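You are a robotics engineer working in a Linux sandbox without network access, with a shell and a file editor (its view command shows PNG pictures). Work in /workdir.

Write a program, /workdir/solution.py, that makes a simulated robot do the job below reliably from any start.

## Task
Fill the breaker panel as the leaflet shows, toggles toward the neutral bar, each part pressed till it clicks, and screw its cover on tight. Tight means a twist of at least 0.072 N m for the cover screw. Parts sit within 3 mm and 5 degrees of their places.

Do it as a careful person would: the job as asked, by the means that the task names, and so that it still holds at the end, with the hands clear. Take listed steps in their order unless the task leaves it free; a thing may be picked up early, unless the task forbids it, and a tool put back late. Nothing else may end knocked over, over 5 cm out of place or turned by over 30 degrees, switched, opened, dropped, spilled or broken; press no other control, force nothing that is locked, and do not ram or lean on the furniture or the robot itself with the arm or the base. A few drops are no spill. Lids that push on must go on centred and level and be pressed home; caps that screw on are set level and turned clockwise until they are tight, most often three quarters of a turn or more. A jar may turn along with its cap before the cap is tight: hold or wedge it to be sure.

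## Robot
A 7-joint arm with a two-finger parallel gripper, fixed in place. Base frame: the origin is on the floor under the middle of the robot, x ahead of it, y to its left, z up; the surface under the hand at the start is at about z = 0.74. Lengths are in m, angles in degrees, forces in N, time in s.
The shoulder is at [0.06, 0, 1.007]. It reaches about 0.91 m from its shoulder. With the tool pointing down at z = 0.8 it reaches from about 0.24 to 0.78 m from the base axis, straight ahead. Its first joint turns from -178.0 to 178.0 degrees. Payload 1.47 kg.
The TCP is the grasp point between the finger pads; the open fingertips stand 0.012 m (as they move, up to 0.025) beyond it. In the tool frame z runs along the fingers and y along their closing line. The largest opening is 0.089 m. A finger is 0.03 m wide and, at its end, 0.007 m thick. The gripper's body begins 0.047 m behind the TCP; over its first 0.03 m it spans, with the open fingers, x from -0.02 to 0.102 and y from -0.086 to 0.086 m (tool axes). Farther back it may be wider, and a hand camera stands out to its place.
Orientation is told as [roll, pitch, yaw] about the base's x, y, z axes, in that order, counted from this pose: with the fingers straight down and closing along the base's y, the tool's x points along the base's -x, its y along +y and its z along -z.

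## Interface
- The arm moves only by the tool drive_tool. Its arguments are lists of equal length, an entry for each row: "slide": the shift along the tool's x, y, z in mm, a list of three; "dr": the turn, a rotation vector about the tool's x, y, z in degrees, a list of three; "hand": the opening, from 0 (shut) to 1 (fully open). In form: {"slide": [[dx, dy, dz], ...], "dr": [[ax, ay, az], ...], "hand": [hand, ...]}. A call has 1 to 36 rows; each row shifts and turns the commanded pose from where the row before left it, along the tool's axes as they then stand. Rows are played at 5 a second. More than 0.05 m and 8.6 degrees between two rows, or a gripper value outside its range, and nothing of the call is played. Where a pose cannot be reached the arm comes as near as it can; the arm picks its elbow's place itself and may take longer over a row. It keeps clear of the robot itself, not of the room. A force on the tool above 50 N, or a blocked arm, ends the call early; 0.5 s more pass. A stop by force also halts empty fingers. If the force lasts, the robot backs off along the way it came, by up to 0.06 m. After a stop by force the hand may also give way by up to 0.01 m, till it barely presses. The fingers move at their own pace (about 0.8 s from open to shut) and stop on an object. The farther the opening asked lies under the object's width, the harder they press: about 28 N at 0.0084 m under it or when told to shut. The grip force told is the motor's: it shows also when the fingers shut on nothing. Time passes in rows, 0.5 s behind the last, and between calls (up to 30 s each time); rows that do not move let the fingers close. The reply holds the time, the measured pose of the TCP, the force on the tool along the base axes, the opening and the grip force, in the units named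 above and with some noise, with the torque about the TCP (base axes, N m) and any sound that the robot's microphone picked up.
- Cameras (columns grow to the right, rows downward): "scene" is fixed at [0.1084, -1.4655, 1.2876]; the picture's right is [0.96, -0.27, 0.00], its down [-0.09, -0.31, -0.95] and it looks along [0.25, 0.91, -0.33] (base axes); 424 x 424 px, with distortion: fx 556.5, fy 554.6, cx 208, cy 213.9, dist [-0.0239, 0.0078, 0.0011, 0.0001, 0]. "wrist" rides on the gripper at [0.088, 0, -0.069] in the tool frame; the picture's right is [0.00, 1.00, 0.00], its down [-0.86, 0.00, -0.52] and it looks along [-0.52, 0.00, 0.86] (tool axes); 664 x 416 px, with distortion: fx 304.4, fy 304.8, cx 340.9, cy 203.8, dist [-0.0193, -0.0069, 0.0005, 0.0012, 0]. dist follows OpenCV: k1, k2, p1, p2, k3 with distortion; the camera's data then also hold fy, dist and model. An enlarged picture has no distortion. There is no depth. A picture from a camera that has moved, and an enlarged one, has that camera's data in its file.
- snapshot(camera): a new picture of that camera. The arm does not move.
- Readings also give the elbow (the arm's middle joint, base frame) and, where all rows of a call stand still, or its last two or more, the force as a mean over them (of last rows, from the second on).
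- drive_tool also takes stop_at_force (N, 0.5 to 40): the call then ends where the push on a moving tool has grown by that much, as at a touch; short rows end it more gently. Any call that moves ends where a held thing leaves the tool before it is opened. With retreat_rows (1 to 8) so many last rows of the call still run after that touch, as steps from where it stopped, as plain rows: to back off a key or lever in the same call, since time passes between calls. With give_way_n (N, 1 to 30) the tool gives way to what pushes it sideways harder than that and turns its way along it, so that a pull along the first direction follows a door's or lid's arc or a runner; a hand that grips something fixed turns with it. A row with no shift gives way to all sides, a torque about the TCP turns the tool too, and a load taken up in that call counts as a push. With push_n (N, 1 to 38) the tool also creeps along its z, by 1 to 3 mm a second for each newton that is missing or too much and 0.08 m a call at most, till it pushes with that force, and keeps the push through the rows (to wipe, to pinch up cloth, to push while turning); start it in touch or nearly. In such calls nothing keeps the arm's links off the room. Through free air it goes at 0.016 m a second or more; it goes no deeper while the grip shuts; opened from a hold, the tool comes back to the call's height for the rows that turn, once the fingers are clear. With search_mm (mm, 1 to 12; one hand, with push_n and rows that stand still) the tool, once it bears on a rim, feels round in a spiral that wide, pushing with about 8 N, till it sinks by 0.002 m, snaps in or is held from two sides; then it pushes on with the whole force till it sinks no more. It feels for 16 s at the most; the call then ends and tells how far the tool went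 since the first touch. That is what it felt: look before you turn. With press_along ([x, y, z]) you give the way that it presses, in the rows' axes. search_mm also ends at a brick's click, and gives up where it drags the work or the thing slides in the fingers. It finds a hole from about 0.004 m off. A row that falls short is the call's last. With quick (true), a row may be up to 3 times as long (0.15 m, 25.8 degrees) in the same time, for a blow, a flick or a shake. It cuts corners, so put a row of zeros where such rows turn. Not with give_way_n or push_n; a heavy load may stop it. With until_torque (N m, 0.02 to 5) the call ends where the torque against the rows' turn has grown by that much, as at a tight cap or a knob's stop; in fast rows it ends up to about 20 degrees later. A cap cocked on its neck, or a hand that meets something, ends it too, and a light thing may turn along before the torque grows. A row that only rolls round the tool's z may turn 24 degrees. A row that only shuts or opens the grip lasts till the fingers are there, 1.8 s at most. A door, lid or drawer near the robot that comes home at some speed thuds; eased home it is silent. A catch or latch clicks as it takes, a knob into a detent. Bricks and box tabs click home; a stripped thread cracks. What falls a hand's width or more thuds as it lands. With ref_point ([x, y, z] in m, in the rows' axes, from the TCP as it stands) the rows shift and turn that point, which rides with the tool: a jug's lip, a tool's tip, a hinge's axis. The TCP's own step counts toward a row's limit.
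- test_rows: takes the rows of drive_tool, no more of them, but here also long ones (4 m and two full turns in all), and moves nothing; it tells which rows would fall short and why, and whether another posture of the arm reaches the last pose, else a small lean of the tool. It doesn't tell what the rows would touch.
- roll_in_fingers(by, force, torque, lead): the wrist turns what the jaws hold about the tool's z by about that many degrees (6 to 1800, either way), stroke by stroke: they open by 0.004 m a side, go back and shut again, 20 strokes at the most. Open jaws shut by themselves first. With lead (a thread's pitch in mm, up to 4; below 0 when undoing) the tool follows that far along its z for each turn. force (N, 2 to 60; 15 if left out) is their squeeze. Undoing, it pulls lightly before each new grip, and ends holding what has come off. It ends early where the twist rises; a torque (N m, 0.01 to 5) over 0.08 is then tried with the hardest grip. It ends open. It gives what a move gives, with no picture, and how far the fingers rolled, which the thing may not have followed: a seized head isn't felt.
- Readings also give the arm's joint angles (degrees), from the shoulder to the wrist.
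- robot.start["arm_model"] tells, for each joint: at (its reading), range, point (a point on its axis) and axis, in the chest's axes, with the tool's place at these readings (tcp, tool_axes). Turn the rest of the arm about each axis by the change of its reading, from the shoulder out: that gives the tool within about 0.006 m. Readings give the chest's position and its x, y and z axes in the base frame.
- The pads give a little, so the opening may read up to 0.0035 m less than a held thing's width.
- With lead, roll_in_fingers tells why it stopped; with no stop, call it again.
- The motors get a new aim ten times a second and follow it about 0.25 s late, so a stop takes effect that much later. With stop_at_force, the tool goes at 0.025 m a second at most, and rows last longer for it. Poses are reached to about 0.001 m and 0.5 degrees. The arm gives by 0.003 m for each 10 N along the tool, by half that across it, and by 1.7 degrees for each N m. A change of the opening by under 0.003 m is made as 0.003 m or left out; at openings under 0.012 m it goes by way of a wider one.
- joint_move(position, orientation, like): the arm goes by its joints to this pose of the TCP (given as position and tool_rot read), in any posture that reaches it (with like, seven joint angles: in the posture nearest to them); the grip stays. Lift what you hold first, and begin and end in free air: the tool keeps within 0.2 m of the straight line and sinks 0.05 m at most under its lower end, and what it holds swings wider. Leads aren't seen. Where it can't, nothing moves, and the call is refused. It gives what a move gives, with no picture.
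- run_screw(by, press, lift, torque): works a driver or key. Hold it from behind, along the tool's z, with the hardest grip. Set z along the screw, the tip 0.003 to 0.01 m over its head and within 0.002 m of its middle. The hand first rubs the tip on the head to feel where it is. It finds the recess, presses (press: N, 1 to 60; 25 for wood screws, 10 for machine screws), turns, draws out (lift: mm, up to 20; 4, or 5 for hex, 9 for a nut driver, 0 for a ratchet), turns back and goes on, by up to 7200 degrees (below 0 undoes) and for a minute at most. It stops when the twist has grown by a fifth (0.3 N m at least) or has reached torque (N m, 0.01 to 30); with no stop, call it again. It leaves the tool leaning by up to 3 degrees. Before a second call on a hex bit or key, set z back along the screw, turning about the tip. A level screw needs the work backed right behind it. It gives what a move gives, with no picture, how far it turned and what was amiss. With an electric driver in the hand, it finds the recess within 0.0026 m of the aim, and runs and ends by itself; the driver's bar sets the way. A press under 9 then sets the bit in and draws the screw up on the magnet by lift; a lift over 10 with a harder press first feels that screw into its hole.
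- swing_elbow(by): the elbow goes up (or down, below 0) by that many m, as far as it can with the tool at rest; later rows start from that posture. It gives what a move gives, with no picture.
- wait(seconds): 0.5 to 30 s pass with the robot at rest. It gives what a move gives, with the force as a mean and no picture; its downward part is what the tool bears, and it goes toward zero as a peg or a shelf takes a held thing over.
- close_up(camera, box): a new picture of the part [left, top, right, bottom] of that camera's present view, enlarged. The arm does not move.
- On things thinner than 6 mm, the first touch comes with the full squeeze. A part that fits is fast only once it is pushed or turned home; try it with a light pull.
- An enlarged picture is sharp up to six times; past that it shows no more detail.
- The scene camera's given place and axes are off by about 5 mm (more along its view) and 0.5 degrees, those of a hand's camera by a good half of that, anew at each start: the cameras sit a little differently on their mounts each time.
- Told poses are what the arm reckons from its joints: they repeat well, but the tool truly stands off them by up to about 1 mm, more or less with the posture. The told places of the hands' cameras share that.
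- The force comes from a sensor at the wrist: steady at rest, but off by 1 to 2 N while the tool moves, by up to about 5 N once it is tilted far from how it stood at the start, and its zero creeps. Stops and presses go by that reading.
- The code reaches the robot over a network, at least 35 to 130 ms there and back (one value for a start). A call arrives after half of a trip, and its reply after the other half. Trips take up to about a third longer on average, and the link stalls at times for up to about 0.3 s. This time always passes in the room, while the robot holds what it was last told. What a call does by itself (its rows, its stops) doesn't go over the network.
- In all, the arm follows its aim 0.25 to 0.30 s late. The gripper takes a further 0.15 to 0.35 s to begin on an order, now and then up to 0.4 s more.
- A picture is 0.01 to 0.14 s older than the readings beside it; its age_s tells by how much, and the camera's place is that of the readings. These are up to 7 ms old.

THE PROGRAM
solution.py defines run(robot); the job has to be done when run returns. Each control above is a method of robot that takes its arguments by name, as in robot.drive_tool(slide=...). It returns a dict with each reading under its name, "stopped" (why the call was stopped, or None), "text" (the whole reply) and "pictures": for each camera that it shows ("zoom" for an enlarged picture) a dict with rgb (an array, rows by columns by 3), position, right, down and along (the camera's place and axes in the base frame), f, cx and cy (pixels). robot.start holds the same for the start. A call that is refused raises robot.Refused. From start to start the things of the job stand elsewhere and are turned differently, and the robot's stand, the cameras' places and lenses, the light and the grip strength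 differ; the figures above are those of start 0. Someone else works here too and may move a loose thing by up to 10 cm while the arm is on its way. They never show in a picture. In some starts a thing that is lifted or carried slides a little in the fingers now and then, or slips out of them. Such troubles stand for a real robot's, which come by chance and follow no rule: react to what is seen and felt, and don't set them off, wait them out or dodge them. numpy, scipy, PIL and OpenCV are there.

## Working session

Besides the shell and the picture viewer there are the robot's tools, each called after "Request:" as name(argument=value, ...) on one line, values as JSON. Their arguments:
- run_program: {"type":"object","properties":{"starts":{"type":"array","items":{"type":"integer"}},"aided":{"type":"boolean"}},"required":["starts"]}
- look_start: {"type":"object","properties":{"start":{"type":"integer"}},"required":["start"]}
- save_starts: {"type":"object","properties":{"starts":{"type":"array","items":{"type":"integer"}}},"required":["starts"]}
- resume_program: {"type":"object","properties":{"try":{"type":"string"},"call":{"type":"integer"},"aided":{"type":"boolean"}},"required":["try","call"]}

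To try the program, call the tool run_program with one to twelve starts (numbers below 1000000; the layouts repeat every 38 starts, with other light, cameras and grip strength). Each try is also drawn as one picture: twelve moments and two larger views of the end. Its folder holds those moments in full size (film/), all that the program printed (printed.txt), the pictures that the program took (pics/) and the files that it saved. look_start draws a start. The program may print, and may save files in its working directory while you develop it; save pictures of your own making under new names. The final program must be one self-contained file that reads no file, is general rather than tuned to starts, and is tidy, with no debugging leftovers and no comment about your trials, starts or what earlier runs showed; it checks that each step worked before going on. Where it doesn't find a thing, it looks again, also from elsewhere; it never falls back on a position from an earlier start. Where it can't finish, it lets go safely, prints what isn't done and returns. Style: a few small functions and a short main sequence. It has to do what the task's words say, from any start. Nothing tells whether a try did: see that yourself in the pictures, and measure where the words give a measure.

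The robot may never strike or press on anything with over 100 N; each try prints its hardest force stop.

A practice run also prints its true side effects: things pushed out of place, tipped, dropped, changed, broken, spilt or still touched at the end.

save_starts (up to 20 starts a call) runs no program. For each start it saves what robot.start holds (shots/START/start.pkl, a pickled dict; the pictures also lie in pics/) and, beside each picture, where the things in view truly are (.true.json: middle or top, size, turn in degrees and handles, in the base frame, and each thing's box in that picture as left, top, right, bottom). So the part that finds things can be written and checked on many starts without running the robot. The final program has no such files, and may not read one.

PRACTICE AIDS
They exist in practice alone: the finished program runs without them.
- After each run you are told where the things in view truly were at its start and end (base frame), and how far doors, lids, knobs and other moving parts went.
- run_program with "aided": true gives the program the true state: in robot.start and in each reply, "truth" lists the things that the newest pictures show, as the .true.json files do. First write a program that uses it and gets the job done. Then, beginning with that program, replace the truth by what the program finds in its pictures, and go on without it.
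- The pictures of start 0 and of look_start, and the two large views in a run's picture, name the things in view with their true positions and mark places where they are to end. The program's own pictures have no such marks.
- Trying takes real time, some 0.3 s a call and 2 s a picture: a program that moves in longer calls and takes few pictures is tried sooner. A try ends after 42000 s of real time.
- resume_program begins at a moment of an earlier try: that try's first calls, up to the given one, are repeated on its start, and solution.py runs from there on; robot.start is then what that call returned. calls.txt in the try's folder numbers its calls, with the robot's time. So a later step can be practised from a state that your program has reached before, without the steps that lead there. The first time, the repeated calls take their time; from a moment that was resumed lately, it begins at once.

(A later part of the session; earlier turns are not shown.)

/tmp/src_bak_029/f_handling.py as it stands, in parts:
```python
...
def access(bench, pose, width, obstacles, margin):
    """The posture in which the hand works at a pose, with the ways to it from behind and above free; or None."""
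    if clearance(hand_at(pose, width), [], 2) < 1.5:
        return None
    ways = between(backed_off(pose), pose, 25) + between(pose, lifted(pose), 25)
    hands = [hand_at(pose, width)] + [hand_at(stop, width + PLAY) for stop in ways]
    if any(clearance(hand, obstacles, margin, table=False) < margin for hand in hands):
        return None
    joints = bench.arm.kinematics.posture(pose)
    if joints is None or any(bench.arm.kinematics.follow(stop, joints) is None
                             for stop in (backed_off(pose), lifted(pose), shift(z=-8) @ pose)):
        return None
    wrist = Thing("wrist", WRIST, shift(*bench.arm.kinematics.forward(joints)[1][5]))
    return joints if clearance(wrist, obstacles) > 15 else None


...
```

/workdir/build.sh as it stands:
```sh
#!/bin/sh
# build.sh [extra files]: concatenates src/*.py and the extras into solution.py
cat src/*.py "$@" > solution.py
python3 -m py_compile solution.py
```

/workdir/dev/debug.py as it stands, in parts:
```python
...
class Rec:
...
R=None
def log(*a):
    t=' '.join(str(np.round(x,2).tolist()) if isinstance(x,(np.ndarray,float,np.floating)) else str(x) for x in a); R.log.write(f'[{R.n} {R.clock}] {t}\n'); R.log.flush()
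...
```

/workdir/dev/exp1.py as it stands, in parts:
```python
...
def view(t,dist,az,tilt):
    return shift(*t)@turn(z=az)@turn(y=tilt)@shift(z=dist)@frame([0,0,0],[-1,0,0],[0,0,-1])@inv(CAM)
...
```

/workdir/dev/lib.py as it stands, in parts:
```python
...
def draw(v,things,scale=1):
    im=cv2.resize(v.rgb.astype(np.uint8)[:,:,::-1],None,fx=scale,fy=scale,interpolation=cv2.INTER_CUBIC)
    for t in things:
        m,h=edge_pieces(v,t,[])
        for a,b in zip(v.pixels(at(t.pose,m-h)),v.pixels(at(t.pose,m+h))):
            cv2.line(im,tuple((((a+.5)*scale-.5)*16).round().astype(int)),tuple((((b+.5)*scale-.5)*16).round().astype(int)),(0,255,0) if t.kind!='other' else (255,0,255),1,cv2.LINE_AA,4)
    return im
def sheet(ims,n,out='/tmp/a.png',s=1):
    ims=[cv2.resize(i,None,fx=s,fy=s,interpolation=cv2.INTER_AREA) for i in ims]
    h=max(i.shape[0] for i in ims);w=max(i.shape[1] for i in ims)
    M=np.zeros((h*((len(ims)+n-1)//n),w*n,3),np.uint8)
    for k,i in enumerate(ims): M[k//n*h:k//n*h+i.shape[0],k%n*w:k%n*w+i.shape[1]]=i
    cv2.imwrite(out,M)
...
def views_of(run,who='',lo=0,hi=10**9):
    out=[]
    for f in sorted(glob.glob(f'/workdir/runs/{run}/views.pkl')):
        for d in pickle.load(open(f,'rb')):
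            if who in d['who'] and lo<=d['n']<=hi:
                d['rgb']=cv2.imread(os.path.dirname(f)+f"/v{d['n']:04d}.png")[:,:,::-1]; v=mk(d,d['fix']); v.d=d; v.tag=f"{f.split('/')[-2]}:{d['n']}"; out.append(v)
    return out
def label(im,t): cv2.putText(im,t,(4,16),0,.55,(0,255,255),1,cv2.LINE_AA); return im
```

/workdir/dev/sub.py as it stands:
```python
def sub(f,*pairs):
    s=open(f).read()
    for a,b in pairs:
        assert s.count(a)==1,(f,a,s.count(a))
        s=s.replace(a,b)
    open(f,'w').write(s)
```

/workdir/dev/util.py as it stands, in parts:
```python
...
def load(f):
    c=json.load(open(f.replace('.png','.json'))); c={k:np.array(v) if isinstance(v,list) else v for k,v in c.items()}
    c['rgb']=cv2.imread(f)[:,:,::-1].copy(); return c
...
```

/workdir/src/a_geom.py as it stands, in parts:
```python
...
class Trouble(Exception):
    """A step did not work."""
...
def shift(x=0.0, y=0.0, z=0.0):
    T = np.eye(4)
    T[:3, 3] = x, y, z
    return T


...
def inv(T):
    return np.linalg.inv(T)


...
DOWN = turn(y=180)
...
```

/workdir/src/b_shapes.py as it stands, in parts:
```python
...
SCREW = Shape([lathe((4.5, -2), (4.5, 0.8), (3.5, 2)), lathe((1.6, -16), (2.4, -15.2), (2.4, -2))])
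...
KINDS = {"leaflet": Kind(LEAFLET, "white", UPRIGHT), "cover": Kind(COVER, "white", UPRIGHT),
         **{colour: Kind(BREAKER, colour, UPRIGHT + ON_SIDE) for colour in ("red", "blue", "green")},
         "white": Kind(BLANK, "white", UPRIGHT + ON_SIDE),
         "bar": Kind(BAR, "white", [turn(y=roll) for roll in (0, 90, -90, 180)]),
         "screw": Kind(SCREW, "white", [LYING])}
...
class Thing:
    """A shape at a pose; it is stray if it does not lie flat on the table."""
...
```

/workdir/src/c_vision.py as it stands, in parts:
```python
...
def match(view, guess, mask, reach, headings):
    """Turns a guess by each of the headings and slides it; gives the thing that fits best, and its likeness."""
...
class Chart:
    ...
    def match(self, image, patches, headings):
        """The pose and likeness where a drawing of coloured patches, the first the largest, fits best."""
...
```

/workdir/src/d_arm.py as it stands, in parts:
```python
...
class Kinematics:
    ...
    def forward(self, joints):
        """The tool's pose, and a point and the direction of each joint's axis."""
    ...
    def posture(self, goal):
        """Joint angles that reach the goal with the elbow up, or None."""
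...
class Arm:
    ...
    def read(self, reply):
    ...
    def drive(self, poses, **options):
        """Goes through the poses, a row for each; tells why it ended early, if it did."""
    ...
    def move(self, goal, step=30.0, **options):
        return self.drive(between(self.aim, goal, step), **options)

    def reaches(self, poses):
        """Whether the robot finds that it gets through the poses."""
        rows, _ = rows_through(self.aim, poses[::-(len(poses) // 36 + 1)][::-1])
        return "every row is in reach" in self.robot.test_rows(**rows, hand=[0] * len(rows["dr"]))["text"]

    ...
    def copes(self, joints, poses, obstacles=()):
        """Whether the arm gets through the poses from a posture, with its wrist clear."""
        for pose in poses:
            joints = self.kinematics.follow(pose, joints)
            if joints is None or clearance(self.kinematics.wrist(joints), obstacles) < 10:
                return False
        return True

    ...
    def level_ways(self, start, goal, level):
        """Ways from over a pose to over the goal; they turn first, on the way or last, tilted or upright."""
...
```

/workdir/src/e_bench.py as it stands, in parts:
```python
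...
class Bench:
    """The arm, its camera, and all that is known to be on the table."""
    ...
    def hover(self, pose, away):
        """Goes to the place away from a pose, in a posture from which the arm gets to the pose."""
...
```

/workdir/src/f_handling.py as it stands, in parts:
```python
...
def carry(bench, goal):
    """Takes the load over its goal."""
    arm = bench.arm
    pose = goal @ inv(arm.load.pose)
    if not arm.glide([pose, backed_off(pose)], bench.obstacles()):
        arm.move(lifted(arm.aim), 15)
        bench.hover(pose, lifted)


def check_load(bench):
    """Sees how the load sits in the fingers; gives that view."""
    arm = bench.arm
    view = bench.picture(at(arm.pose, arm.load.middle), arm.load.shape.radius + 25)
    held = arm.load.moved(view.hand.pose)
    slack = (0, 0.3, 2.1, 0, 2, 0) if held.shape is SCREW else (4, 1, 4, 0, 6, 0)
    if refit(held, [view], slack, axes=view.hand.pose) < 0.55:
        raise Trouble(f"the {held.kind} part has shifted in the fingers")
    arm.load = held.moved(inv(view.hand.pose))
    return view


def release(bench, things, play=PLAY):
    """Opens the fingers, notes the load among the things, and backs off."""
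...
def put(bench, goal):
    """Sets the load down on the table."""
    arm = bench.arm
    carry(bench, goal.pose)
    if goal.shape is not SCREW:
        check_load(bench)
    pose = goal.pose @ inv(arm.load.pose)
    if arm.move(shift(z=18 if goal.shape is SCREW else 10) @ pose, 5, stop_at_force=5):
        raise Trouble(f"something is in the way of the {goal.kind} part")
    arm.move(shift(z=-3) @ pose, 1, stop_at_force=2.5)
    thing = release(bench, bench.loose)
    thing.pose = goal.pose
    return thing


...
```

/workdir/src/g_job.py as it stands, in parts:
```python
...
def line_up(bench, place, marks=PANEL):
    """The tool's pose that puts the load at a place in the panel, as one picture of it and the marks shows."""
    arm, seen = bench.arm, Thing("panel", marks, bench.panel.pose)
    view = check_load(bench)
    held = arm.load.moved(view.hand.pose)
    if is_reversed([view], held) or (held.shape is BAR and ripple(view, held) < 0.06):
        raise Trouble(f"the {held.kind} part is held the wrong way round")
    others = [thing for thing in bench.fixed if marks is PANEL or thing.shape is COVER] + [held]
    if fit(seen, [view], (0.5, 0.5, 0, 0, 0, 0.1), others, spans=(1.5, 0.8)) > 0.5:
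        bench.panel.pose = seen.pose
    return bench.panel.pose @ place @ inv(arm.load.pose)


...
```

```bash
cd /workdir && for c in 059_start123:327 059_start203:385 059_start204:194 059_start213:170 054_start123:101 054_start123:336 052_start121:358 051_start95:115 054_start123:464 052_start60:479 054_start169:369 054_start64:396; do L=runs/${c%:*}/log.txt; n=$(grep -n "^  ${c#*:} " $L | cut -d: -f1); echo "== $c"; sed -n $((n-22)),$((n-1))p $L | tac | sed '/fit take/q' | tac | grep -v "fit take" | sed -E 's/ F\[.* w/ w/; s/\{.*\} //; s/^ +//; s/row [0-9, ]*row/row/' | cut -c1-110 | awk 'NR>1' | sed -E 's/test_rows row [0-9, ]+/tr /' | uniq -c | cut -c6- | tail -5; sed -n 1,${n}p $L | grep next_move | tail -1 | cut -d' ' -f3-; done
```

```text
== 059_start123:327
 1 323 638.4 drive2  [672.7, -19.3, 770.3] [0.2, -15.0, -144.4] w71.9 J[2, 51, -1, 72, -8, 69, -31] 
 1 325 645.2 drive25  [412.5, 419.6, 817.7] [0.6, 75.0, -179.6] w71.9 J[101, 64, -27, 104, 101, -53, -19] 
 1 [325 645.2] glide False cpu 0.94
 1 326 646.9 drive5  [412.4, 419.3, 892.8] [0.5, 74.8, -179.6] w71.9 J[103, 52, -29, 108, 101, -53, -27] 
 2 refused joint_move it found no way there; nothing moved
next_move red [671.0, -20.0, 752.0] w 72 play 12.0 flaw 12.5 slant 15.0 -> 75.0 [430.0, 420.0, 775.0] cpu 0.33
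== 059_start203:385
 1 383 777.9 drive2  [547.1, 155.1, 810.4] [0.1, 0.0, 60.2] w38.1 J[-13, 64, 64, 77, 123, -73, -7] 
 1 [383 777.9] glide False cpu 0.64
 1 384 780.3 drive5  [546.7, 155.3, 884.7] [0.1, 0.1, 60.3] w38.1 J[-13, 59, 68, 72, 126, -81, -10] 
 2 refused joint_move it found no way there; nothing moved
next_move red [550.0, 160.0, 775.0] w 38 play 12.0 flaw 0.0 slant 0.0 cpu 0.01
== 059_start204:194
 1 191 447.5 drive11  [485.0, -62.0, 879.3] [0.1, -0.2, 90.2] w38.0 J[-3, -1, -6, 133, 0, 48, 81] 
 1 [191 447.5] glide True cpu 0.64
 1 [192 447.5] fit check_load blue q 0.84 [0.7, -0.2, -0.1, 0.0, 0.0, -0.0]
 1 [192 447.5] press_home TROUBLE the blue part is held the wrong way round
 1 193 450.3 drive4  [484.6, -61.2, 920.0] [0.1, -0.2, 90.3] w38.0 J[-3, -4, -6, 130, 0, 55, 82] 
next_move blue [370.0, 60.0, 775.0] w 38 play 12.0 flaw 0.0 slant 0.0 cpu 0.02
== 059_start213:170
 1 167 457.9 drive36  [191.4, 444.3, 836.1] [-0.1, -38.2, 74.4] w16.0 J[120, 9, -39, 136, 145, 1, 43] 
 1 168 459.1 drive10  [186.2, 426.5, 839.1] [-0.2, -43.3, 57.3] w16.0 J[160, 24, -77, 138, 174, 2, 40] ['out of r
 1 [168 459.1] glide False cpu 0.99
 1 169 460.5 drive5  [186.4, 427.9, 893.7] [-0.1, -43.3, 57.4] w16.0 J[175, 19, -94, 135, 170, -7, 40] ['out of r
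 6 refused joint_move it found no way there; nothing moved
next_move bar [273.0, 739.0, 746.0] w 16 play 12.0 flaw 8.0 slant 30.0 -> 60.0 [190.0, 360.0, 790.0] cpu 0.59
== 054_start123:101
 1 99 204.8 drive2  [327.1, -72.1, 765.4] [-0.2, -30.1, 108.9] w71.9 J[-34, 6, 6, 149, 26, 50, 22] 
 1 [99 204.8] glide False cpu 0.93
 1 100 207.3 drive5  [326.9, -72.4, 841.0] [-0.2, -30.2, 108.8] w71.9 J[-34, -7, 4, 148, 22, 65, 27] 
next_move blue [331.0, -81.0, 752.0] w 72 play 12.0 flaw 3.5 slant 30.0 -> 60.0 [430.0, -300.0, 775.0] cpu 2.35
== 054_start123:336
 1 334 658.7 drive2  [421.8, -294.4, 765.6] [0.0, -29.8, 149.8] w71.9 J[-36, 39, -2, 96, -3, 75, -6] 
 1 [334 658.7] glide False cpu 1.3
 1 335 661.6 drive5  [422.0, -294.2, 840.5] [0.0, -29.8, 149.8] w71.9 J[-36, 32, -2, 94, -3, 84, -6] 
 1 refused joint_move it found no way there; nothing moved
next_move blue [430.0, -300.0, 752.0] w 72 play 12.0 flaw 3.5 slant 30.0 -> 60.0 [430.0, -300.0, 775.0] cpu 0.16
== 052_start121:358
 1 354 699.5 drive2  [671.8, -0.4, 769.6] [-0.1, -14.8, 179.9] w71.9 J[1, 54, -1, 67, 1, 74, 0] 
 1 356 704.2 drive18  [654.3, -8.5, 817.9] [0.0, 75.1, -150.0] w71.9 J[-76, 82, 59, 129, -40, -26, -55] 
 1 [356 704.2] glide False cpu 0.32
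 1 357 705.8 drive5  [654.9, -8.7, 893.0] [0.0, 75.0, -150.0] w71.9 J[-78, 71, 66, 133, -35, -25, -49] 
next_move blue [670.0, 0.0, 752.0] w 72 play 12.0 flaw 12.5 slant 15.0 -> 75.0 [670.0, 0.0, 775.0] cpu 0.21
== 051_start95:115
 1 111 229.5 drive2  [351.4, -503.5, 769.8] [0.2, -15.0, 120.0] w71.9 J[-59, 47, -1, 79, 1, 69, 0] 
 1 113 234.5 drive19  [335.2, -490.7, 818.5] [-0.5, 74.8, 149.5] w71.9 J[-140, 81, 58, 135, -39, -29, -57] 
 1 [113 234.5] glide False cpu 0.32
 1 114 236.1 drive5  [335.0, -491.2, 893.2] [0.2, 75.1, 150.3] w71.9 J[-143, 70, 66, 140, -34, -27, -50] 
next_move blue [350.0, -500.0, 752.0] w 72 play 12.0 flaw 12.5 slant 15.0 -> 75.0 [350.0, -500.0, 775.0] cpu 0.27
== 054_start123:464
 1 461 923.8 drive8 [416.3, -264.7, 766.1] [0.1, 0.2, -44.1] w20.9 J[-39, 16, 2, 134, -1, 30, -172] ['stopped in 
 1 462 925.2 drive2  [416.3, -264.8, 766.1] [0.1, 0.2, -44.1] w8.8 J[-39, 16, 2, 134, -1, 30, -172] 
 1 [462 925.2] glide False cpu 0.37
 1 463 927.2 drive5  [416.3, -264.4, 841.6] [0.1, 0.2, -44.1] w8.8 J[-39, 6, 3, 132, 0, 42, -172] 
next_move screw [430.0, -280.0, 744.0] w 9 play 12.0 flaw 0.0 slant 0.0 cpu 0.01
== 052_start60:479
 1 477 957.7 drive2  [525.1, -139.3, 810.2] [-0.1, 0.0, 0.0] w38.1 J[-44, 51, 48, 85, 139, -62, 13] 
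 1 [477 957.7] glide False cpu 0.56
 1 478 959.8 drive5  [525.1, -138.8, 884.6] [-0.1, 0.1, 0.0] w38.1 J[-46, 46, 52, 81, 143, -71, 10] 
 2 refused joint_move it found no way there; nothing moved
next_move red [530.0, -140.0, 775.0] w 38 play 12.0 flaw 0.0 slant 0.0 cpu 0.01
== 054_start169:369
 1 [365 715.8] glide True cpu 0.73
 1 [366 715.8] fit check_load blue q 0.75 [0.5, 0.7, 1.7, 0.0, 9.4, -0.0]
 1 367 719.0 drive7 [396.9, -300.7, 779.4] [0.3, -53.8, -0.5] w72.1 J[-64, 16, 8, 144, 107, 43, 24] ['stopped in 
 1 [367 719.0] put TROUBLE something is in the way of the blue part
 1 368 721.2 drive8  [396.8, -299.9, 854.5] [0.0, -54.1, -0.1] w72.1 J[-64, 1, 8, 147, 97, 42, 40] 
next_move blue [349.0, -320.0, 752.0] w 72 play 12.0 flaw 3.5 slant 45.0 -> 45.0 [410.0, -300.0, 775.0] cpu 0.09
== 054_start64:396
 1 [393 838.5] fit check_load white q 0.76 [-0.0, -0.1, 2.5, 0.0, 11.0, -0.0]
 1 394 841.9 drive7 [403.4, -288.1, 782.4] [0.1, -54.7, -60.0] w72.0 J[-74, 15, 39, 151, -142, 44, -22] ['stopped
 1 [394 841.9] put TROUBLE something is in the way of the white part
 1 395 844.2 drive8  [403.5, -287.0, 856.3] [0.4, -55.2, -60.1] w72.0 J[-74, -4, 39, 151, -136, 27, -24] 
 1 refused joint_move it found no way there; nothing moved
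next_move white [426.0, -334.0, 752.0] w 72 play 12.0 flaw 3.5 slant 45.0 -> 45.0 [410.0, -300.0, 770.0] cpu 2.1
```

```bash
cd /workdir && python3 - <<'E'
exec(open('dev/lib.py').read())
ims=[]
for run,n in (('059_start215',321),('054_start169',366),('054_start64',393),('059_start204',192)):
    v=views_of(run,'',n,n)[0]; f=v.d['fits'][0]; t=Thing(f[0],KINDS[f[0]].shape,f[2])
    ims.append(label(draw(v,[t]),v.tag))
sheet(ims,2,s=0.8)
E
grep -E "^  (322) " runs/059_start215/log.txt | cut -c1-300; sed -n '/^\[37[0-9] /,/^  383 /p' runs/059_start203/log.txt | tail -14 | sed -E 's/ F\[.* w/ w/' | cut -c1-120 | uniq -c
```

```text
  322 657.2 drive7 {'stop_at_force': 5} [417.2, -319.9, 805.8] [0.5, 59.4, -179.8] F[-1.3, -1.4, 1.0] M[0.18, -0.03, 0.17] w72.0 J[-133, 65, 62, 148, -36, -11, -58] ['stopped in row 3: the force on the tool changed by as much a']
      1 [371 749.8] glide True cpu 0.52
      1 [372 749.8] fit check_load red q 0.86 [-0.2, 0.1, -0.3, 0.0, 0.0, -0.0]
      1   373 753.0 drive6 {'stop_at_force': 5} [541.7, 145.3, 788.2] [-0.2, 74.9, -120.1] w72.1 J[-82, 95, 59, 139, -46, -2, -7
      1   374 756.3 drive14 {'stop_at_force': 2.5} [541.7, 145.6, 778.7] [0.2, 75.0, -119.7] w72.1 J[-82, 96, 58, 138, -46, -2, 
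      1   375 757.8 drive2  [541.7, 145.5, 778.7] [0.2, 75.0, -119.8] w83.6 J[-82, 96, 58, 138, -46, -2, -72] 
      1   376 759.5 drive5  [505.0, 83.0, 797.9] [0.3, 75.0, -119.7] w83.6 J[-100, 96, 60, 144, -45, 11, -76] 
      1 [376 759.5] next_move red [550.0, 160.0, 775.0] w 38 play 12.0 flaw 0.0 slant 0.0 cpu 0.01
      1   377 761.2 drive2  [505.3, 82.8, 797.9] [0.2, 75.0, -119.7] w49.6 J[-100, 96, 60, 144, -45, 11, -76] 
      1   379 769.6 drive33  [546.9, 154.8, 884.9] [0.1, 0.2, 59.8] w49.6 J[-13, 60, 68, 72, 126, -82, -10] 
      1 [379 769.6] glide True cpu 0.53
      1   380 770.5 drive1  [546.8, 154.8, 885.0] [0.1, 0.1, 59.8] w49.6 J[-13, 60, 68, 72, 126, -81, -10] 
      1 [381 770.5] fit take red q 0.88 [-0.3, 0.1, 0.0, 0.0, 0.0, 0.3]
      1   382 775.8 drive15 {'stop_at_force': 5} [547.0, 155.1, 809.6] [0.1, 0.1, 60.3] w49.6 J[-13, 64, 64, 77, 123, -73, -7] 
      1   383 777.9 drive2  [547.1, 155.1, 810.4] [0.1, 0.0, 60.2] w38.1 J[-13, 64, 64, 77, 123, -73, -7] 
```

View /tmp/a.png

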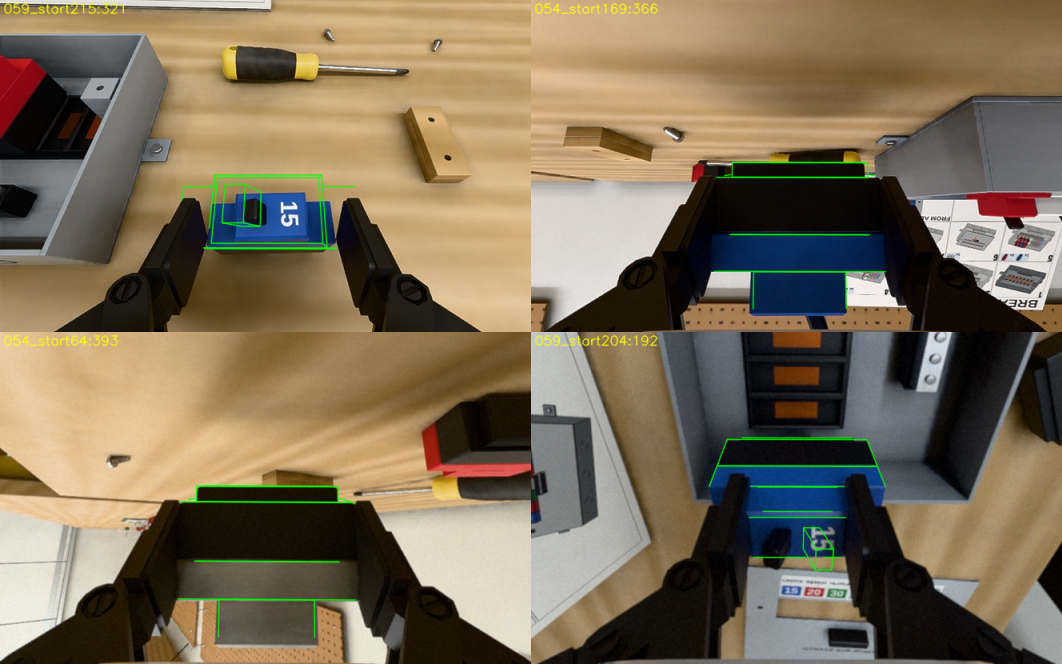

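```bash
cd /workdir && cat > dev/m14.py <<'E'
def P(p,r):
    T=shift(*p); T[:3,:3]=Rotation.from_euler('xyz',r,degrees=True).as_matrix()@DOWN[:3,:3]; return T
def run(robot):
    global R; R=Rec(robot); b=Bench(R); a=b.arm; k=a.kinematics
    for s,g in (((671.8,-0.4,869.6,-0.1,-14.8,179.9),(654.3,-8.5,867.9,0,75.1,-150)),((672.7,-19.3,870.3,0.2,-15,-144.4),(412.5,419.6,887.7,.6,75,-179.6)),((679.5,-301.2,865.1,0.1,-29.9,-11.3),(416.7,-320.2,865.7,.4,60.1,-179.9))):
        s,g=P(s[:3],s[3:]),P(g[:3],g[3:]); b.hover(s,lambda p:p)
        way=next(w for w in a.level_ways(a.aim,g,40) if a.copes(a.joints,w) and a.reaches(w)); a.drive(way)
        log('CANON',np.degrees(k.posture(g)).round(),k.forward(k.posture(g))[1][[3,5]].round(),'now',k.forward(a.joints)[1][[3,5]].round())
        for by in (.1,.4):
            r=R.swing_elbow(by=by); a.read(r); log('ELBOW',k.forward(a.joints)[1][[3,5]].round())
E
./build.sh dev/debug.py dev/m14.py
```

```text
(no output)
```

Request:
run_program(starts=[215])

```text
start 215: the program ran to its end; ended at 40 s after 17 calls; force stops 0; side effects: none; picture: runs/060_start215/film.png
truly, at the start (base frame, m): panel cover middle [0.416, 0.224, 0.75], turned 13.0 degrees; fifteen amp breaker middle [0.668, -0.299, 0.752], turned -11.0 degrees; twenty amp breaker middle [0.669, -0.183, 0.752], turned -138.0 degrees; thirty amp breaker middle [0.366, -0.014, 0.776], turned -37.0 degrees; blank filler middle [0.485, -0.313, 0.752], turned 153.0 degrees; twenty amp breaker middle [0.414, -0.6, 0.752], turned -119.0 degrees; fifteen amp breaker middle [0.381, -0.439, 0.752], turned 34.0 degrees; twenty amp breaker middle [0.343, -0.256, 0.752], turned 65.0 degrees; neutral bar middle [0.66, 0.085, 0.746], turned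 -37.0 degrees; cover screw middle [0.678, -0.393, 0.744], turned -149.0 degrees; cover screw middle [0.659, -0.521, 0.744], turned 148.0 degrees; cross screwdriver middle [0.61, -0.37, 0.755], turned -90.0 degrees
truly, at the end (base frame, m): panel cover middle [0.416, 0.224, 0.75], turned 13.0 degrees; fifteen amp breaker middle [0.668, -0.299, 0.752], turned -11.0 degrees; twenty amp breaker middle [0.669, -0.183, 0.752], turned -138.0 degrees; blank filler middle [0.485, -0.313, 0.752], turned 153.0 degrees; twenty amp breaker middle [0.414, -0.6, 0.752], turned -119.0 degrees; fifteen amp breaker middle [0.381, -0.439, 0.752], turned 34.0 degrees; twenty amp breaker middle [0.343, -0.256, 0.752], turned 65.0 degrees; neutral bar middle [0.66, 0.085, 0.746], turned -37.0 degrees; cover screw middle [0.678, -0.393, 0.744], turned -149.0 degrees; cover screw middle [0.659, -0.521, 0.744], turned 148.0 degrees; cross screwdriver middle [0.61, -0.37, 0.755], turned -90.0 degrees
```

```bash
cd /workdir && cat runs/060_start215/log.txt | sed -E 's/ M\[[^]]*\]//; s/ F\[[^]]*\]//' | cut -c1-220 | uniq -c | cut -c5- 
```

```text
  1   1 3.2 joint0  [672.4, -0.0, 869.4] [-0.2, -15.0, -179.9] w88.8 J[-1, 48, 1, 60, 0, 86, 0] 
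  1   3 6.9 drive15  [653.6, -7.9, 868.4] [0.5, 75.0, -149.5] w88.8 J[-81, 82, 73, 135, -9, -23, -81] 
  1 [3 6.9] CANON [-8.0, 23.0, -5.0, 128.0, 127.0, 57.0, -154.0] [[219.0, -28.0, 1257.0], [447.0, -91.0, 998.0]] now [[154.0, -281.0, 1031.0], [407.0, -64.0, 921.0]]
  1   4 8.8 swing0 {'by': 0.1} [654.0, -8.8, 867.5] [0.1, 75.1, -149.9] w88.8 J[-62, 58, 44, 125, -58, -40, -15] 
  1 [4 8.8] ELBOW [[219.0, -221.0, 1129.0], [421.0, -121.0, 860.0]]
  1   5 10.0 swing0 {'by': 0.4} [654.1, -8.6, 867.8] [0.0, 75.1, -150.0] w88.8 J[-41, 48, 21, 122, -59, -56, 2] ['out of reach, approached as far as the arm can: row 1']
  1 [5 10.0] ELBOW [[262.0, -150.0, 1165.0], [433.0, -140.0, 858.0]]
  1   6 13.6 joint0  [640.0, -18.1, 918.4] [0.4, -14.7, -144.6] w88.8 J[4, 34, -3, 76, -7, 82, -32] 
  1   7 15.3 joint0  [672.6, -19.3, 871.5] [0.4, -14.7, -144.6] w88.8 J[3, 44, -2, 68, -7, 80, -33] 
  1   9 21.0 drive19  [412.8, 418.8, 887.6] [0.9, 74.8, -179.4] w88.8 J[72, 21, -2, 127, -97, 67, 147] 
  1 [9 21.0] CANON [72.0, 21.0, -1.0, 127.0, -98.0, 67.0, 147.0] [[108.0, 146.0, 1262.0], [190.0, 379.0, 1013.0]] now [[107.0, 145.0, 1262.0], [191.0, 378.0, 1014.0]]
  1   10 21.9 swing0 {'by': 0.1} [412.9, 418.9, 887.7] [0.8, 74.8, -179.5] w88.8 J[72, 21, -2, 127, -97, 67, 147] ['out of reach, approached as far as the arm can: row 1']
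  1 [10 21.9] ELBOW [[107.0, 145.0, 1262.0], [191.0, 378.0, 1014.0]]
  1   11 22.8 swing0 {'by': 0.4} [412.9, 418.9, 887.7] [0.8, 74.8, -179.5] w88.8 J[72, 21, -2, 127, -97, 67, 147] ['out of reach, approached as far as the arm can: row 1']
  1 [11 22.8] ELBOW [[107.0, 145.0, 1262.0], [191.0, 378.0, 1014.0]]
  1   12 26.6 joint0  [679.5, -300.3, 864.9] [0.1, -29.8, -11.2] w88.8 J[-33, 33, 7, 101, 14, 18, 151] 
  1   14 35.7 drive36  [475.1, -315.6, 865.8] [0.3, 60.2, -179.8] w88.8 J[-120, 61, 68, 119, -155, -10, 77] 
  1   15 36.9 drive2  [417.0, -319.4, 866.1] [0.3, 60.2, -179.8] w88.8 J[-130, 60, 68, 124, -156, -15, 73] 
  1 [15 36.9] CANON [-57.0, 5.0, -1.0, 143.0, 101.0, 48.0, -144.0] [[103.0, -67.0, 1294.0], [233.0, -274.0, 1042.0]] now [[-73.0, -233.0, 1137.0], [192.0, -392.0, 970.0]]
  1   16 39.2 swing0 {'by': 0.1} [417.1, -320.2, 866.1] [0.4, 60.3, -179.8] w88.8 J[-81, 30, 8, 135, -83, -53, 17] 
  1 [16 39.2] ELBOW [[98.0, -189.0, 1234.0], [166.0, -342.0, 925.0]]
  1   17 40.1 swing0 {'by': 0.4} [417.1, -320.2, 866.0] [0.3, 60.2, -179.8] w88.8 J[-81, 30, 8, 135, -84, -53, 17] ['out of reach, approached as far as the arm can: row 1']
  1 [17 40.1] ELBOW [[98.0, -189.0, 1234.0], [167.0, -342.0, 926.0]]
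```

```bash
cd /workdir && python3 - <<'E'
import glob,re,numpy as np
S=[];H=[]
for f in sorted(glob.glob('runs/05[1249]_*/log.txt')+glob.glob('runs/04[689]_*/log.txt')):
    t0=None;st=0
    for l in open(f):
        if '] fit take' in l: st=1
        m=re.match(r'  (\d+) (\S+) (\w+) .*?(\[[^\]]*\]) (\[[^\]]*\]) F.* w([\d.]+) J',l)
        if not m: continue
        t=float(m[2]); w=float(m[6])
        if st==1 and m[3]=='drive2' and 'stop_at' not in l: t0=t; w0=w; st=2 if w>3 else 0; calls=0; continue
        if st==2:
            calls+=1
            if 'left the tool' in l or w<3: S.append((round(t-t0,1),calls,round(eval(m[4])[2]-740))); st=0
            elif w>w0+4: H.append(t-t0); st=0
S.sort(); print(len(S),len(H),np.percentile(H,[10,50,90])); print(S)
E
```

```text
126 1516 [12.7 17.1 26.6]
[(1.6, 1, 65), (1.8, 1, 78), (1.9, 1, 65), (1.9, 1, 67), (1.9, 1, 110), (2.2, 1, 64), (2.2, 1, 72), (2.3, 1, 100), (2.4, 1, 110), (2.4, 1, 126), (2.5, 1, 62), (2.5, 1, 65), (2.5, 1, 75), (2.5, 1, 83), (2.5, 1, 110), (2.5, 1, 111), (2.6, 1, 72), (2.6, 1, 110), (2.6, 1, 110), (2.6, 1, 111), (2.7, 1, 65), (2.7, 1, 69), (2.7, 1, 92), (2.7, 1, 110), (2.7, 1, 110), (2.8, 1, 110), (2.8, 1, 110), (2.8, 1, 110), (2.9, 1, 65), (2.9, 1, 71), (2.9, 1, 74), (2.9, 1, 105), (2.9, 1, 110), (2.9, 1, 110), (2.9, 1, 139), (3.0, 1, 110), (3.0, 1, 111), (3.0, 1, 111), (3.1, 1, 110), (3.1, 1, 110), (3.2, 2, 98), (3.3, 2, 93), (3.4, 1, 66), (3.4, 1, 126), (3.5, 1, 93), (3.5, 1, 102), (3.5, 1, 105), (3.6, 1, 66), (3.6, 2, 92), (3.7, 1, 65), (3.7, 1, 68), (3.7, 1, 103), (3.8, 1, 140), (3.9, 1, 140), (4.0, 1, 110), (4.0, 1, 110), (4.0, 2, 117), (4.1, 1, 72), (4.1, 1, 110), (4.1, 2, 131), (4.1, 2, 131), (4.1, 2, 141), (4.2, 1, 73), (4.2, 1, 80), (4.2, 1, 169), (4.2, 2, 68), (4.2, 2, 131), (4.2, 2, 131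), (4.2, 2, 131), (4.2, 2, 166), (4.2, 2, 168), (4.3, 1, 69), (4.3, 1, 88), (4.3, 1, 152), (4.3, 2, 113), (4.3, 2, 146), (4.4, 1, 155), (4.4, 2, 113), (4.4, 2, 114), (4.4, 2, 131), (4.4, 2, 131), (4.4, 2, 131), (4.5, 1, 66), (4.6, 1, 140), (4.6, 2, 104), (4.8, 1, 65), (4.9, 1, 114), (5.0, 1, 100), (5.2, 1, 67), (5.3, 1, 99), (5.3, 1, 131), (5.4, 1, 78), (5.5, 1, 68), (5.7, 1, 89), (5.7, 1, 155), (5.9, 1, 68), (5.9, 1, 72), (5.9, 1, 134), (6.1, 1, 155), (6.3, 1, 110), (6.5, 1, 170), (6.6, 1, 72), (6.8, 1, 155), (7.0, 1, 65), (7.1, 1, 64), (7.5, 1, 110), (7.5, 1, 115), (7.5, 1, 170), (7.8, 1, 65), (7.9, 1, 156), (8.0, 1, 63), (8.1, 1, 156), (8.4, 1, 78), (8.8, 1, 87), (9.4, 2, 49), (10.1, 2, 171), (10.8, 1, 333), (11.0, 2, 64), (11.1, 3, 128), (12.4, 3, 117), (12.5, 2, 110), (12.6, 3, 39), (14.9, 2, 338), (21.9, 6, 26), (25.6, 8, 425), (33.8, 11, 106)]
```

```bash
cd /workdir && python3 - <<'E'
exec(open('dev/sub.py').read())
sub('src/f_handling.py',('''    """Sees how the load sits in the fingers; gives that view."""
''','''    """Sees how the load sits in the fingers; gives that view, or None if it has shifted too far."""
'''),('''        raise Trouble(f"the {held.kind} part has shifted in the fingers")
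    arm.load = held''','''        return None
    arm.load = held'''),
('''    """Sets the load down on the table."""
    arm = bench.arm
    carry(bench, goal.pose)
    if goal.shape is not SCREW:
        check_load(bench)
    pose = goal.pose @ inv(arm.load.pose)
    if arm.move(shift(z=18 if goal.shape is SCREW else 10) @ pose, 5, stop_at_force=5):
        raise Trouble(f"something is in the way of the {goal.kind} part")
    arm.move(shift(z=-3) @ pose, 1, stop_at_force=2.5)
    thing = release(bench, bench.loose)
    thing.pose = goal.pose
    return thing
''','''    """Sets the load down on the table, also if it has shifted in the fingers."""
    arm = bench.arm
    carry(bench, goal.pose)
    seen = goal.shape is SCREW or check_load(bench)
    pose = goal.pose @ inv(arm.load.pose)
    early = arm.move(shift(z=18 if goal.shape is SCREW else 10) @ pose, 5, stop_at_force=5)
    arm.move(shift(z=-3) @ pose, 1, stop_at_force=2.5)
    thing = release(bench, bench.loose)
    if early or not seen:
        raise Trouble(f"the {goal.kind} part did not come down as it should")
    thing.pose = goal.pose
    return thing
'''),('''        bench.hover(pose, lifted)
        arm.move(shift(z=-3) @ pose, 3, stop_at_force=3)
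''','''        carry(bench, shift(z=35) @ pose @ arm.load.pose)
        arm.move(shift(z=-3) @ pose, 3, stop_at_force=3)
'''))
sub('src/g_job.py',('''    view = check_load(bench)
    held =''','''    view = check_load(bench)
    if view is None:
        raise Trouble(f"the {arm.load.kind} part has shifted in the fingers")
    held ='''))
E
L=runs/059_start194/log.txt; grep -n "TROUBLE\|STEP\|pop\|screw_near\|screws_on\|head_height\|fit has_screw\|locate\|next_move" $L | sed -n '/set_screw 109/,$p' | cut -c1-140 | head -70; grep -c pop $L
```

```text
577:[570 1205.2] STEP set_screw 109.0
587:[587 1227.8] screw_near [-39.1, 233.73, 5.0] 0.17 0.9100000262260437
588:[587 1227.8] locate screw [449.8, 160.0, 742.9] up [-1.0, 0.0, 0.2] 
589:[587 1227.8] next_move screw [450.0, 160.0, 743.0] w 9 play 5 flaw 0.37 slant 0.0 -> 0.0 [470.0, 180.0, 744.0] cpu 1.21
604:[603 1264.3] screw_near [-8.03, 265.22, 5.86] 0.17 0.699999988079071
605:[603 1264.3] locate screw [471.4, 182.3, 743.8] up [-1.0, 0.0, 0.2] 
606:[603 1264.3] next_move screw [471.0, 182.0, 744.0] w 9 play 12.0 flaw 0.0 slant 0.0 cpu 0.01
637:[633 1309.8] fit has_screw screw q 0.93 [-0.8, 1.0, -0.3, 0.0, 0.0, 0.0]
638:[633 1309.8] STEP set_screw -109.0
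648:[650 1331.9] screw_near [-212.99, -187.0, 5.0] 0.17 0.8799999952316284
649:[650 1331.9] locate screw [270.3, -261.2, 742.9] up [-1.0, 0.0, 0.2] 
650:[650 1331.9] next_move screw [270.0, -261.0, 743.0] w 9 play 5 flaw 0.47 slant 0.0 -> 0.0 [370.0, -320.0, 744.0] cpu 1.24
665:[666 1366.8] screw_near [-117.14, -230.64, 5.86] 0.17 0.8500000238418579
666:[666 1366.8] locate screw [370.1, -318.2, 743.8] up [-1.0, 0.0, 0.2] 
667:[666 1366.8] next_move screw [370.0, -318.0, 744.0] w 9 play 12.0 flaw 0.0 slant 0.0 cpu 0.02
722:[720 1436.6] fit has_screw screw q 0.78 [-0.1, 0.6, 1.2, 0.0, 0.0, -0.0]
737:[746 1471.2] screws_on [[-1.0, -110.0, 59.0]]
742:[752 1485.5] screw_near [-1.12, -106.43, 57.0] -1.0 0.7699999809265137
743:[752 1485.5] locate screw [484.9, -189.0, 803.1] up [-0.0, 0.0, -1.0] stray
744:[752 1485.5] next_move screw [485.0, -189.0, 803.0] w 9 play 5 flaw 13.49 slant 0.0 -> 0.0 [390.0, -320.0, 749.0] cpu 0.97
759:[770 1528.0] screw_near [-94.54, -236.91, 2.86] -1.0 0.75
760:[770 1528.0] locate screw [391.2, -319.3, 749.0] up [-0.0, 0.0, -1.0] 
771:[779 1546.4] next_move TROUBLE the screw part could not be gripped where it lay
786:[805 1581.2] screws_on []
791:[811 1596.1] screw_near [-101.31, -219.63, 5.0] 0.17 0.8500000238418579
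792:[811 1596.1] locate screw [388.0, -307.9, 742.9] up [-1.0, 0.0, 0.2] 
793:[811 1596.1] next_move screw [388.0, -308.0, 743.0] w 9 play 7 flaw 2.15 slant 0.0 -> 0.0 [390.0, -320.0, 744.0] cpu 1.1
809:[829 1628.0] screw_near [-98.73, -231.97, 5.86] 0.17 0.8600000143051147
810:[829 1628.0] locate screw [391.2, -319.8, 743.8] up [-1.0, 0.0, 0.2] 
811:[829 1628.0] next_move screw [391.0, -320.0, 744.0] w 9 play 12.0 flaw 0.0 slant 0.0 cpu 0.01
839:[856 1672.2] fit has_screw screw q 0.67 [0.5, 1.4, -2.2, 0.0, 0.0, -0.0]
854:[882 1705.2] screws_on [[-0.0, -110.0, 59.0]]
859:[888 1720.1] screw_near [0.03, -106.63, 57.0] -1.0 0.7900000214576721
860:[888 1720.1] locate screw [484.9, -189.1, 803.1] up [-0.0, 0.0, -1.0] stray
861:[888 1720.1] next_move screw [485.0, -189.0, 803.0] w 9 play 5 flaw 13.72 slant 0.0 -> 0.0 [390.0, -320.0, 749.0] cpu 0.83
876:[906 1765.2] screw_near [-93.86, -236.9, 2.86] -1.0 0.6899999976158142
877:[906 1765.2] locate screw [390.7, -319.2, 749.0] up [-0.0, 0.0, -1.0] 
888:[915 1786.4] next_move TROUBLE the screw part could not be gripped where it lay
903:[941 1822.2] screws_on []
908:[948 1840.2] screw_near None
912:[954 1850.5] screw_near None
916:[960 1861.1] screw_near None
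920:[966 1874.7] screw_near [-110.56, -242.88, 5.0] 0.17 0.8399999737739563
924:[972 1885.6] screw_near None
928:[978 1896.0] screw_near None
933:[985 1909.1] screw_near None
937:[991 1919.4] screw_near None
942:[997 1933.6] screw_near [-110.5, -242.63, 5.0] 0.17 0.8500000238418579
943:[997 1933.6] locate screw [380.2, -321.9, 742.9] up [-1.0, 0.0, 0.2] 
944:[997 1933.6] next_move screw [380.0, -322.0, 743.0] w 9 play 5 flaw 1.84 slant 8.0 -> 8.0 [370.0, -320.0, 744.0] cpu 1.12
960:[1015 1968.1] screw_near [-110.97, -243.03, 5.86] 0.17 0.7900000214576721
961:[1015 1968.1] locate screw [370.7, -318.9, 743.8] up [-1.0, 0.0, 0.2] 
962:[1015 1968.1] next_move screw [371.0, -319.0, 744.0] w 9 play 12.0 flaw 0.0 slant 0.0 cpu 0.01
1013:[1065 2037.2] fit has_screw screw q 0.81 [1.2, 0.3, 0.8, 0.0, 0.0, -0.0]
1014:[1065 2037.2] STEP tighten 109.0
1017:[1069 2043.0] fit has_screw screw q 0.89 [-0.2, 1.2, -0.8, 0.0, 0.0, -0.0]
1200:[1251 2438.3] head_height 3.6
1202:[1252 2440.4] STEP tighten -109.0
1205:[1256 2444.7] fit has_screw screw q 0.73 [1.1, 0.6, 2.7, 0.0, 0.0, -0.0]
1213:[1269 2463.9] locate TROUBLE no screw part is in sight
1214:[1269 2463.9] set_screw TROUBLE no screw part is in sight
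1229:[1295 2497.7] screws_on []
1233:[1299 2507.2] fit has_screw screw q 0.74 [0.8, 0.4, 0.8, 0.0, 0.0, -0.0]
1234:[1299 2507.2] locate TROUBLE no screw part is in sight
1235:[1299 2507.2] set_screw TROUBLE no screw part is in sight
1250:[1325 2543.8] screws_on []
1254:[1329 2553.0] fit has_screw screw q 0.95 [-0.2, 1.5, 0.0, 0.0, 0.0, -0.0]
1462:[1536 3003.2] head_height 3.9
1
```

```bash
cd /workdir && grep -h "fit has_screw" runs/05[1249]_*/log.txt runs/04[689]_*/log.txt | awk '{print $7}' | sort -n | uniq -c | awk '{printf "%s:%s ",$2,$1}'; echo; grep "fit has_screw" runs/05[1249]_*/log.txt runs/04[689]_*/log.txt | awk '$7<0.82' | cut -c6-100; python3 - <<'E'
exec(open('dev/lib.py').read())
ims=[]
V=views_of('059_start194','has_screw')
for a,b in zip(V[::2],V[1::2]):
    if b.d['n'] in (720,856,1256,1329):
        f=b.d['fits'][0]; t=Thing('screw',SCREW,f[2])
        for v in (a,b):
            im=draw(v,[]); h,w=im.shape[:2]; ims.append(label(im[:,w//2-h//2:w//2+h//2].copy(),v.tag[-8:]+' %.2f'%f[3]))
sheet(ims,4,s=0.7)
E
```

```text
0.67:1 0.73:1 0.74:1 0.78:1 0.81:1 0.89:1 0.91:2 0.93:1 0.94:5 0.95:3 0.96:8 0.97:15 0.98:81 0.99:82 1.0:13 
059_start194/log.txt:[720 1436.6] fit has_screw screw q 0.78 [-0.1, 0.6, 1.2, 0.0, 0.0, -0.0]
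059_start194/log.txt:[856 1672.2] fit has_screw screw q 0.67 [0.5, 1.4, -2.2, 0.0, 0.0, -0.0]
059_start194/log.txt:[1065 2037.2] fit has_screw screw q 0.81 [1.2, 0.3, 0.8, 0.0, 0.0, -0.0]
059_start194/log.txt:[1256 2444.7] fit has_screw screw q 0.73 [1.1, 0.6, 2.7, 0.0, 0.0, -0.0]
059_start194/log.txt:[1299 2507.2] fit has_screw screw q 0.74 [0.8, 0.4, 0.8, 0.0, 0.0, -0.0]
```

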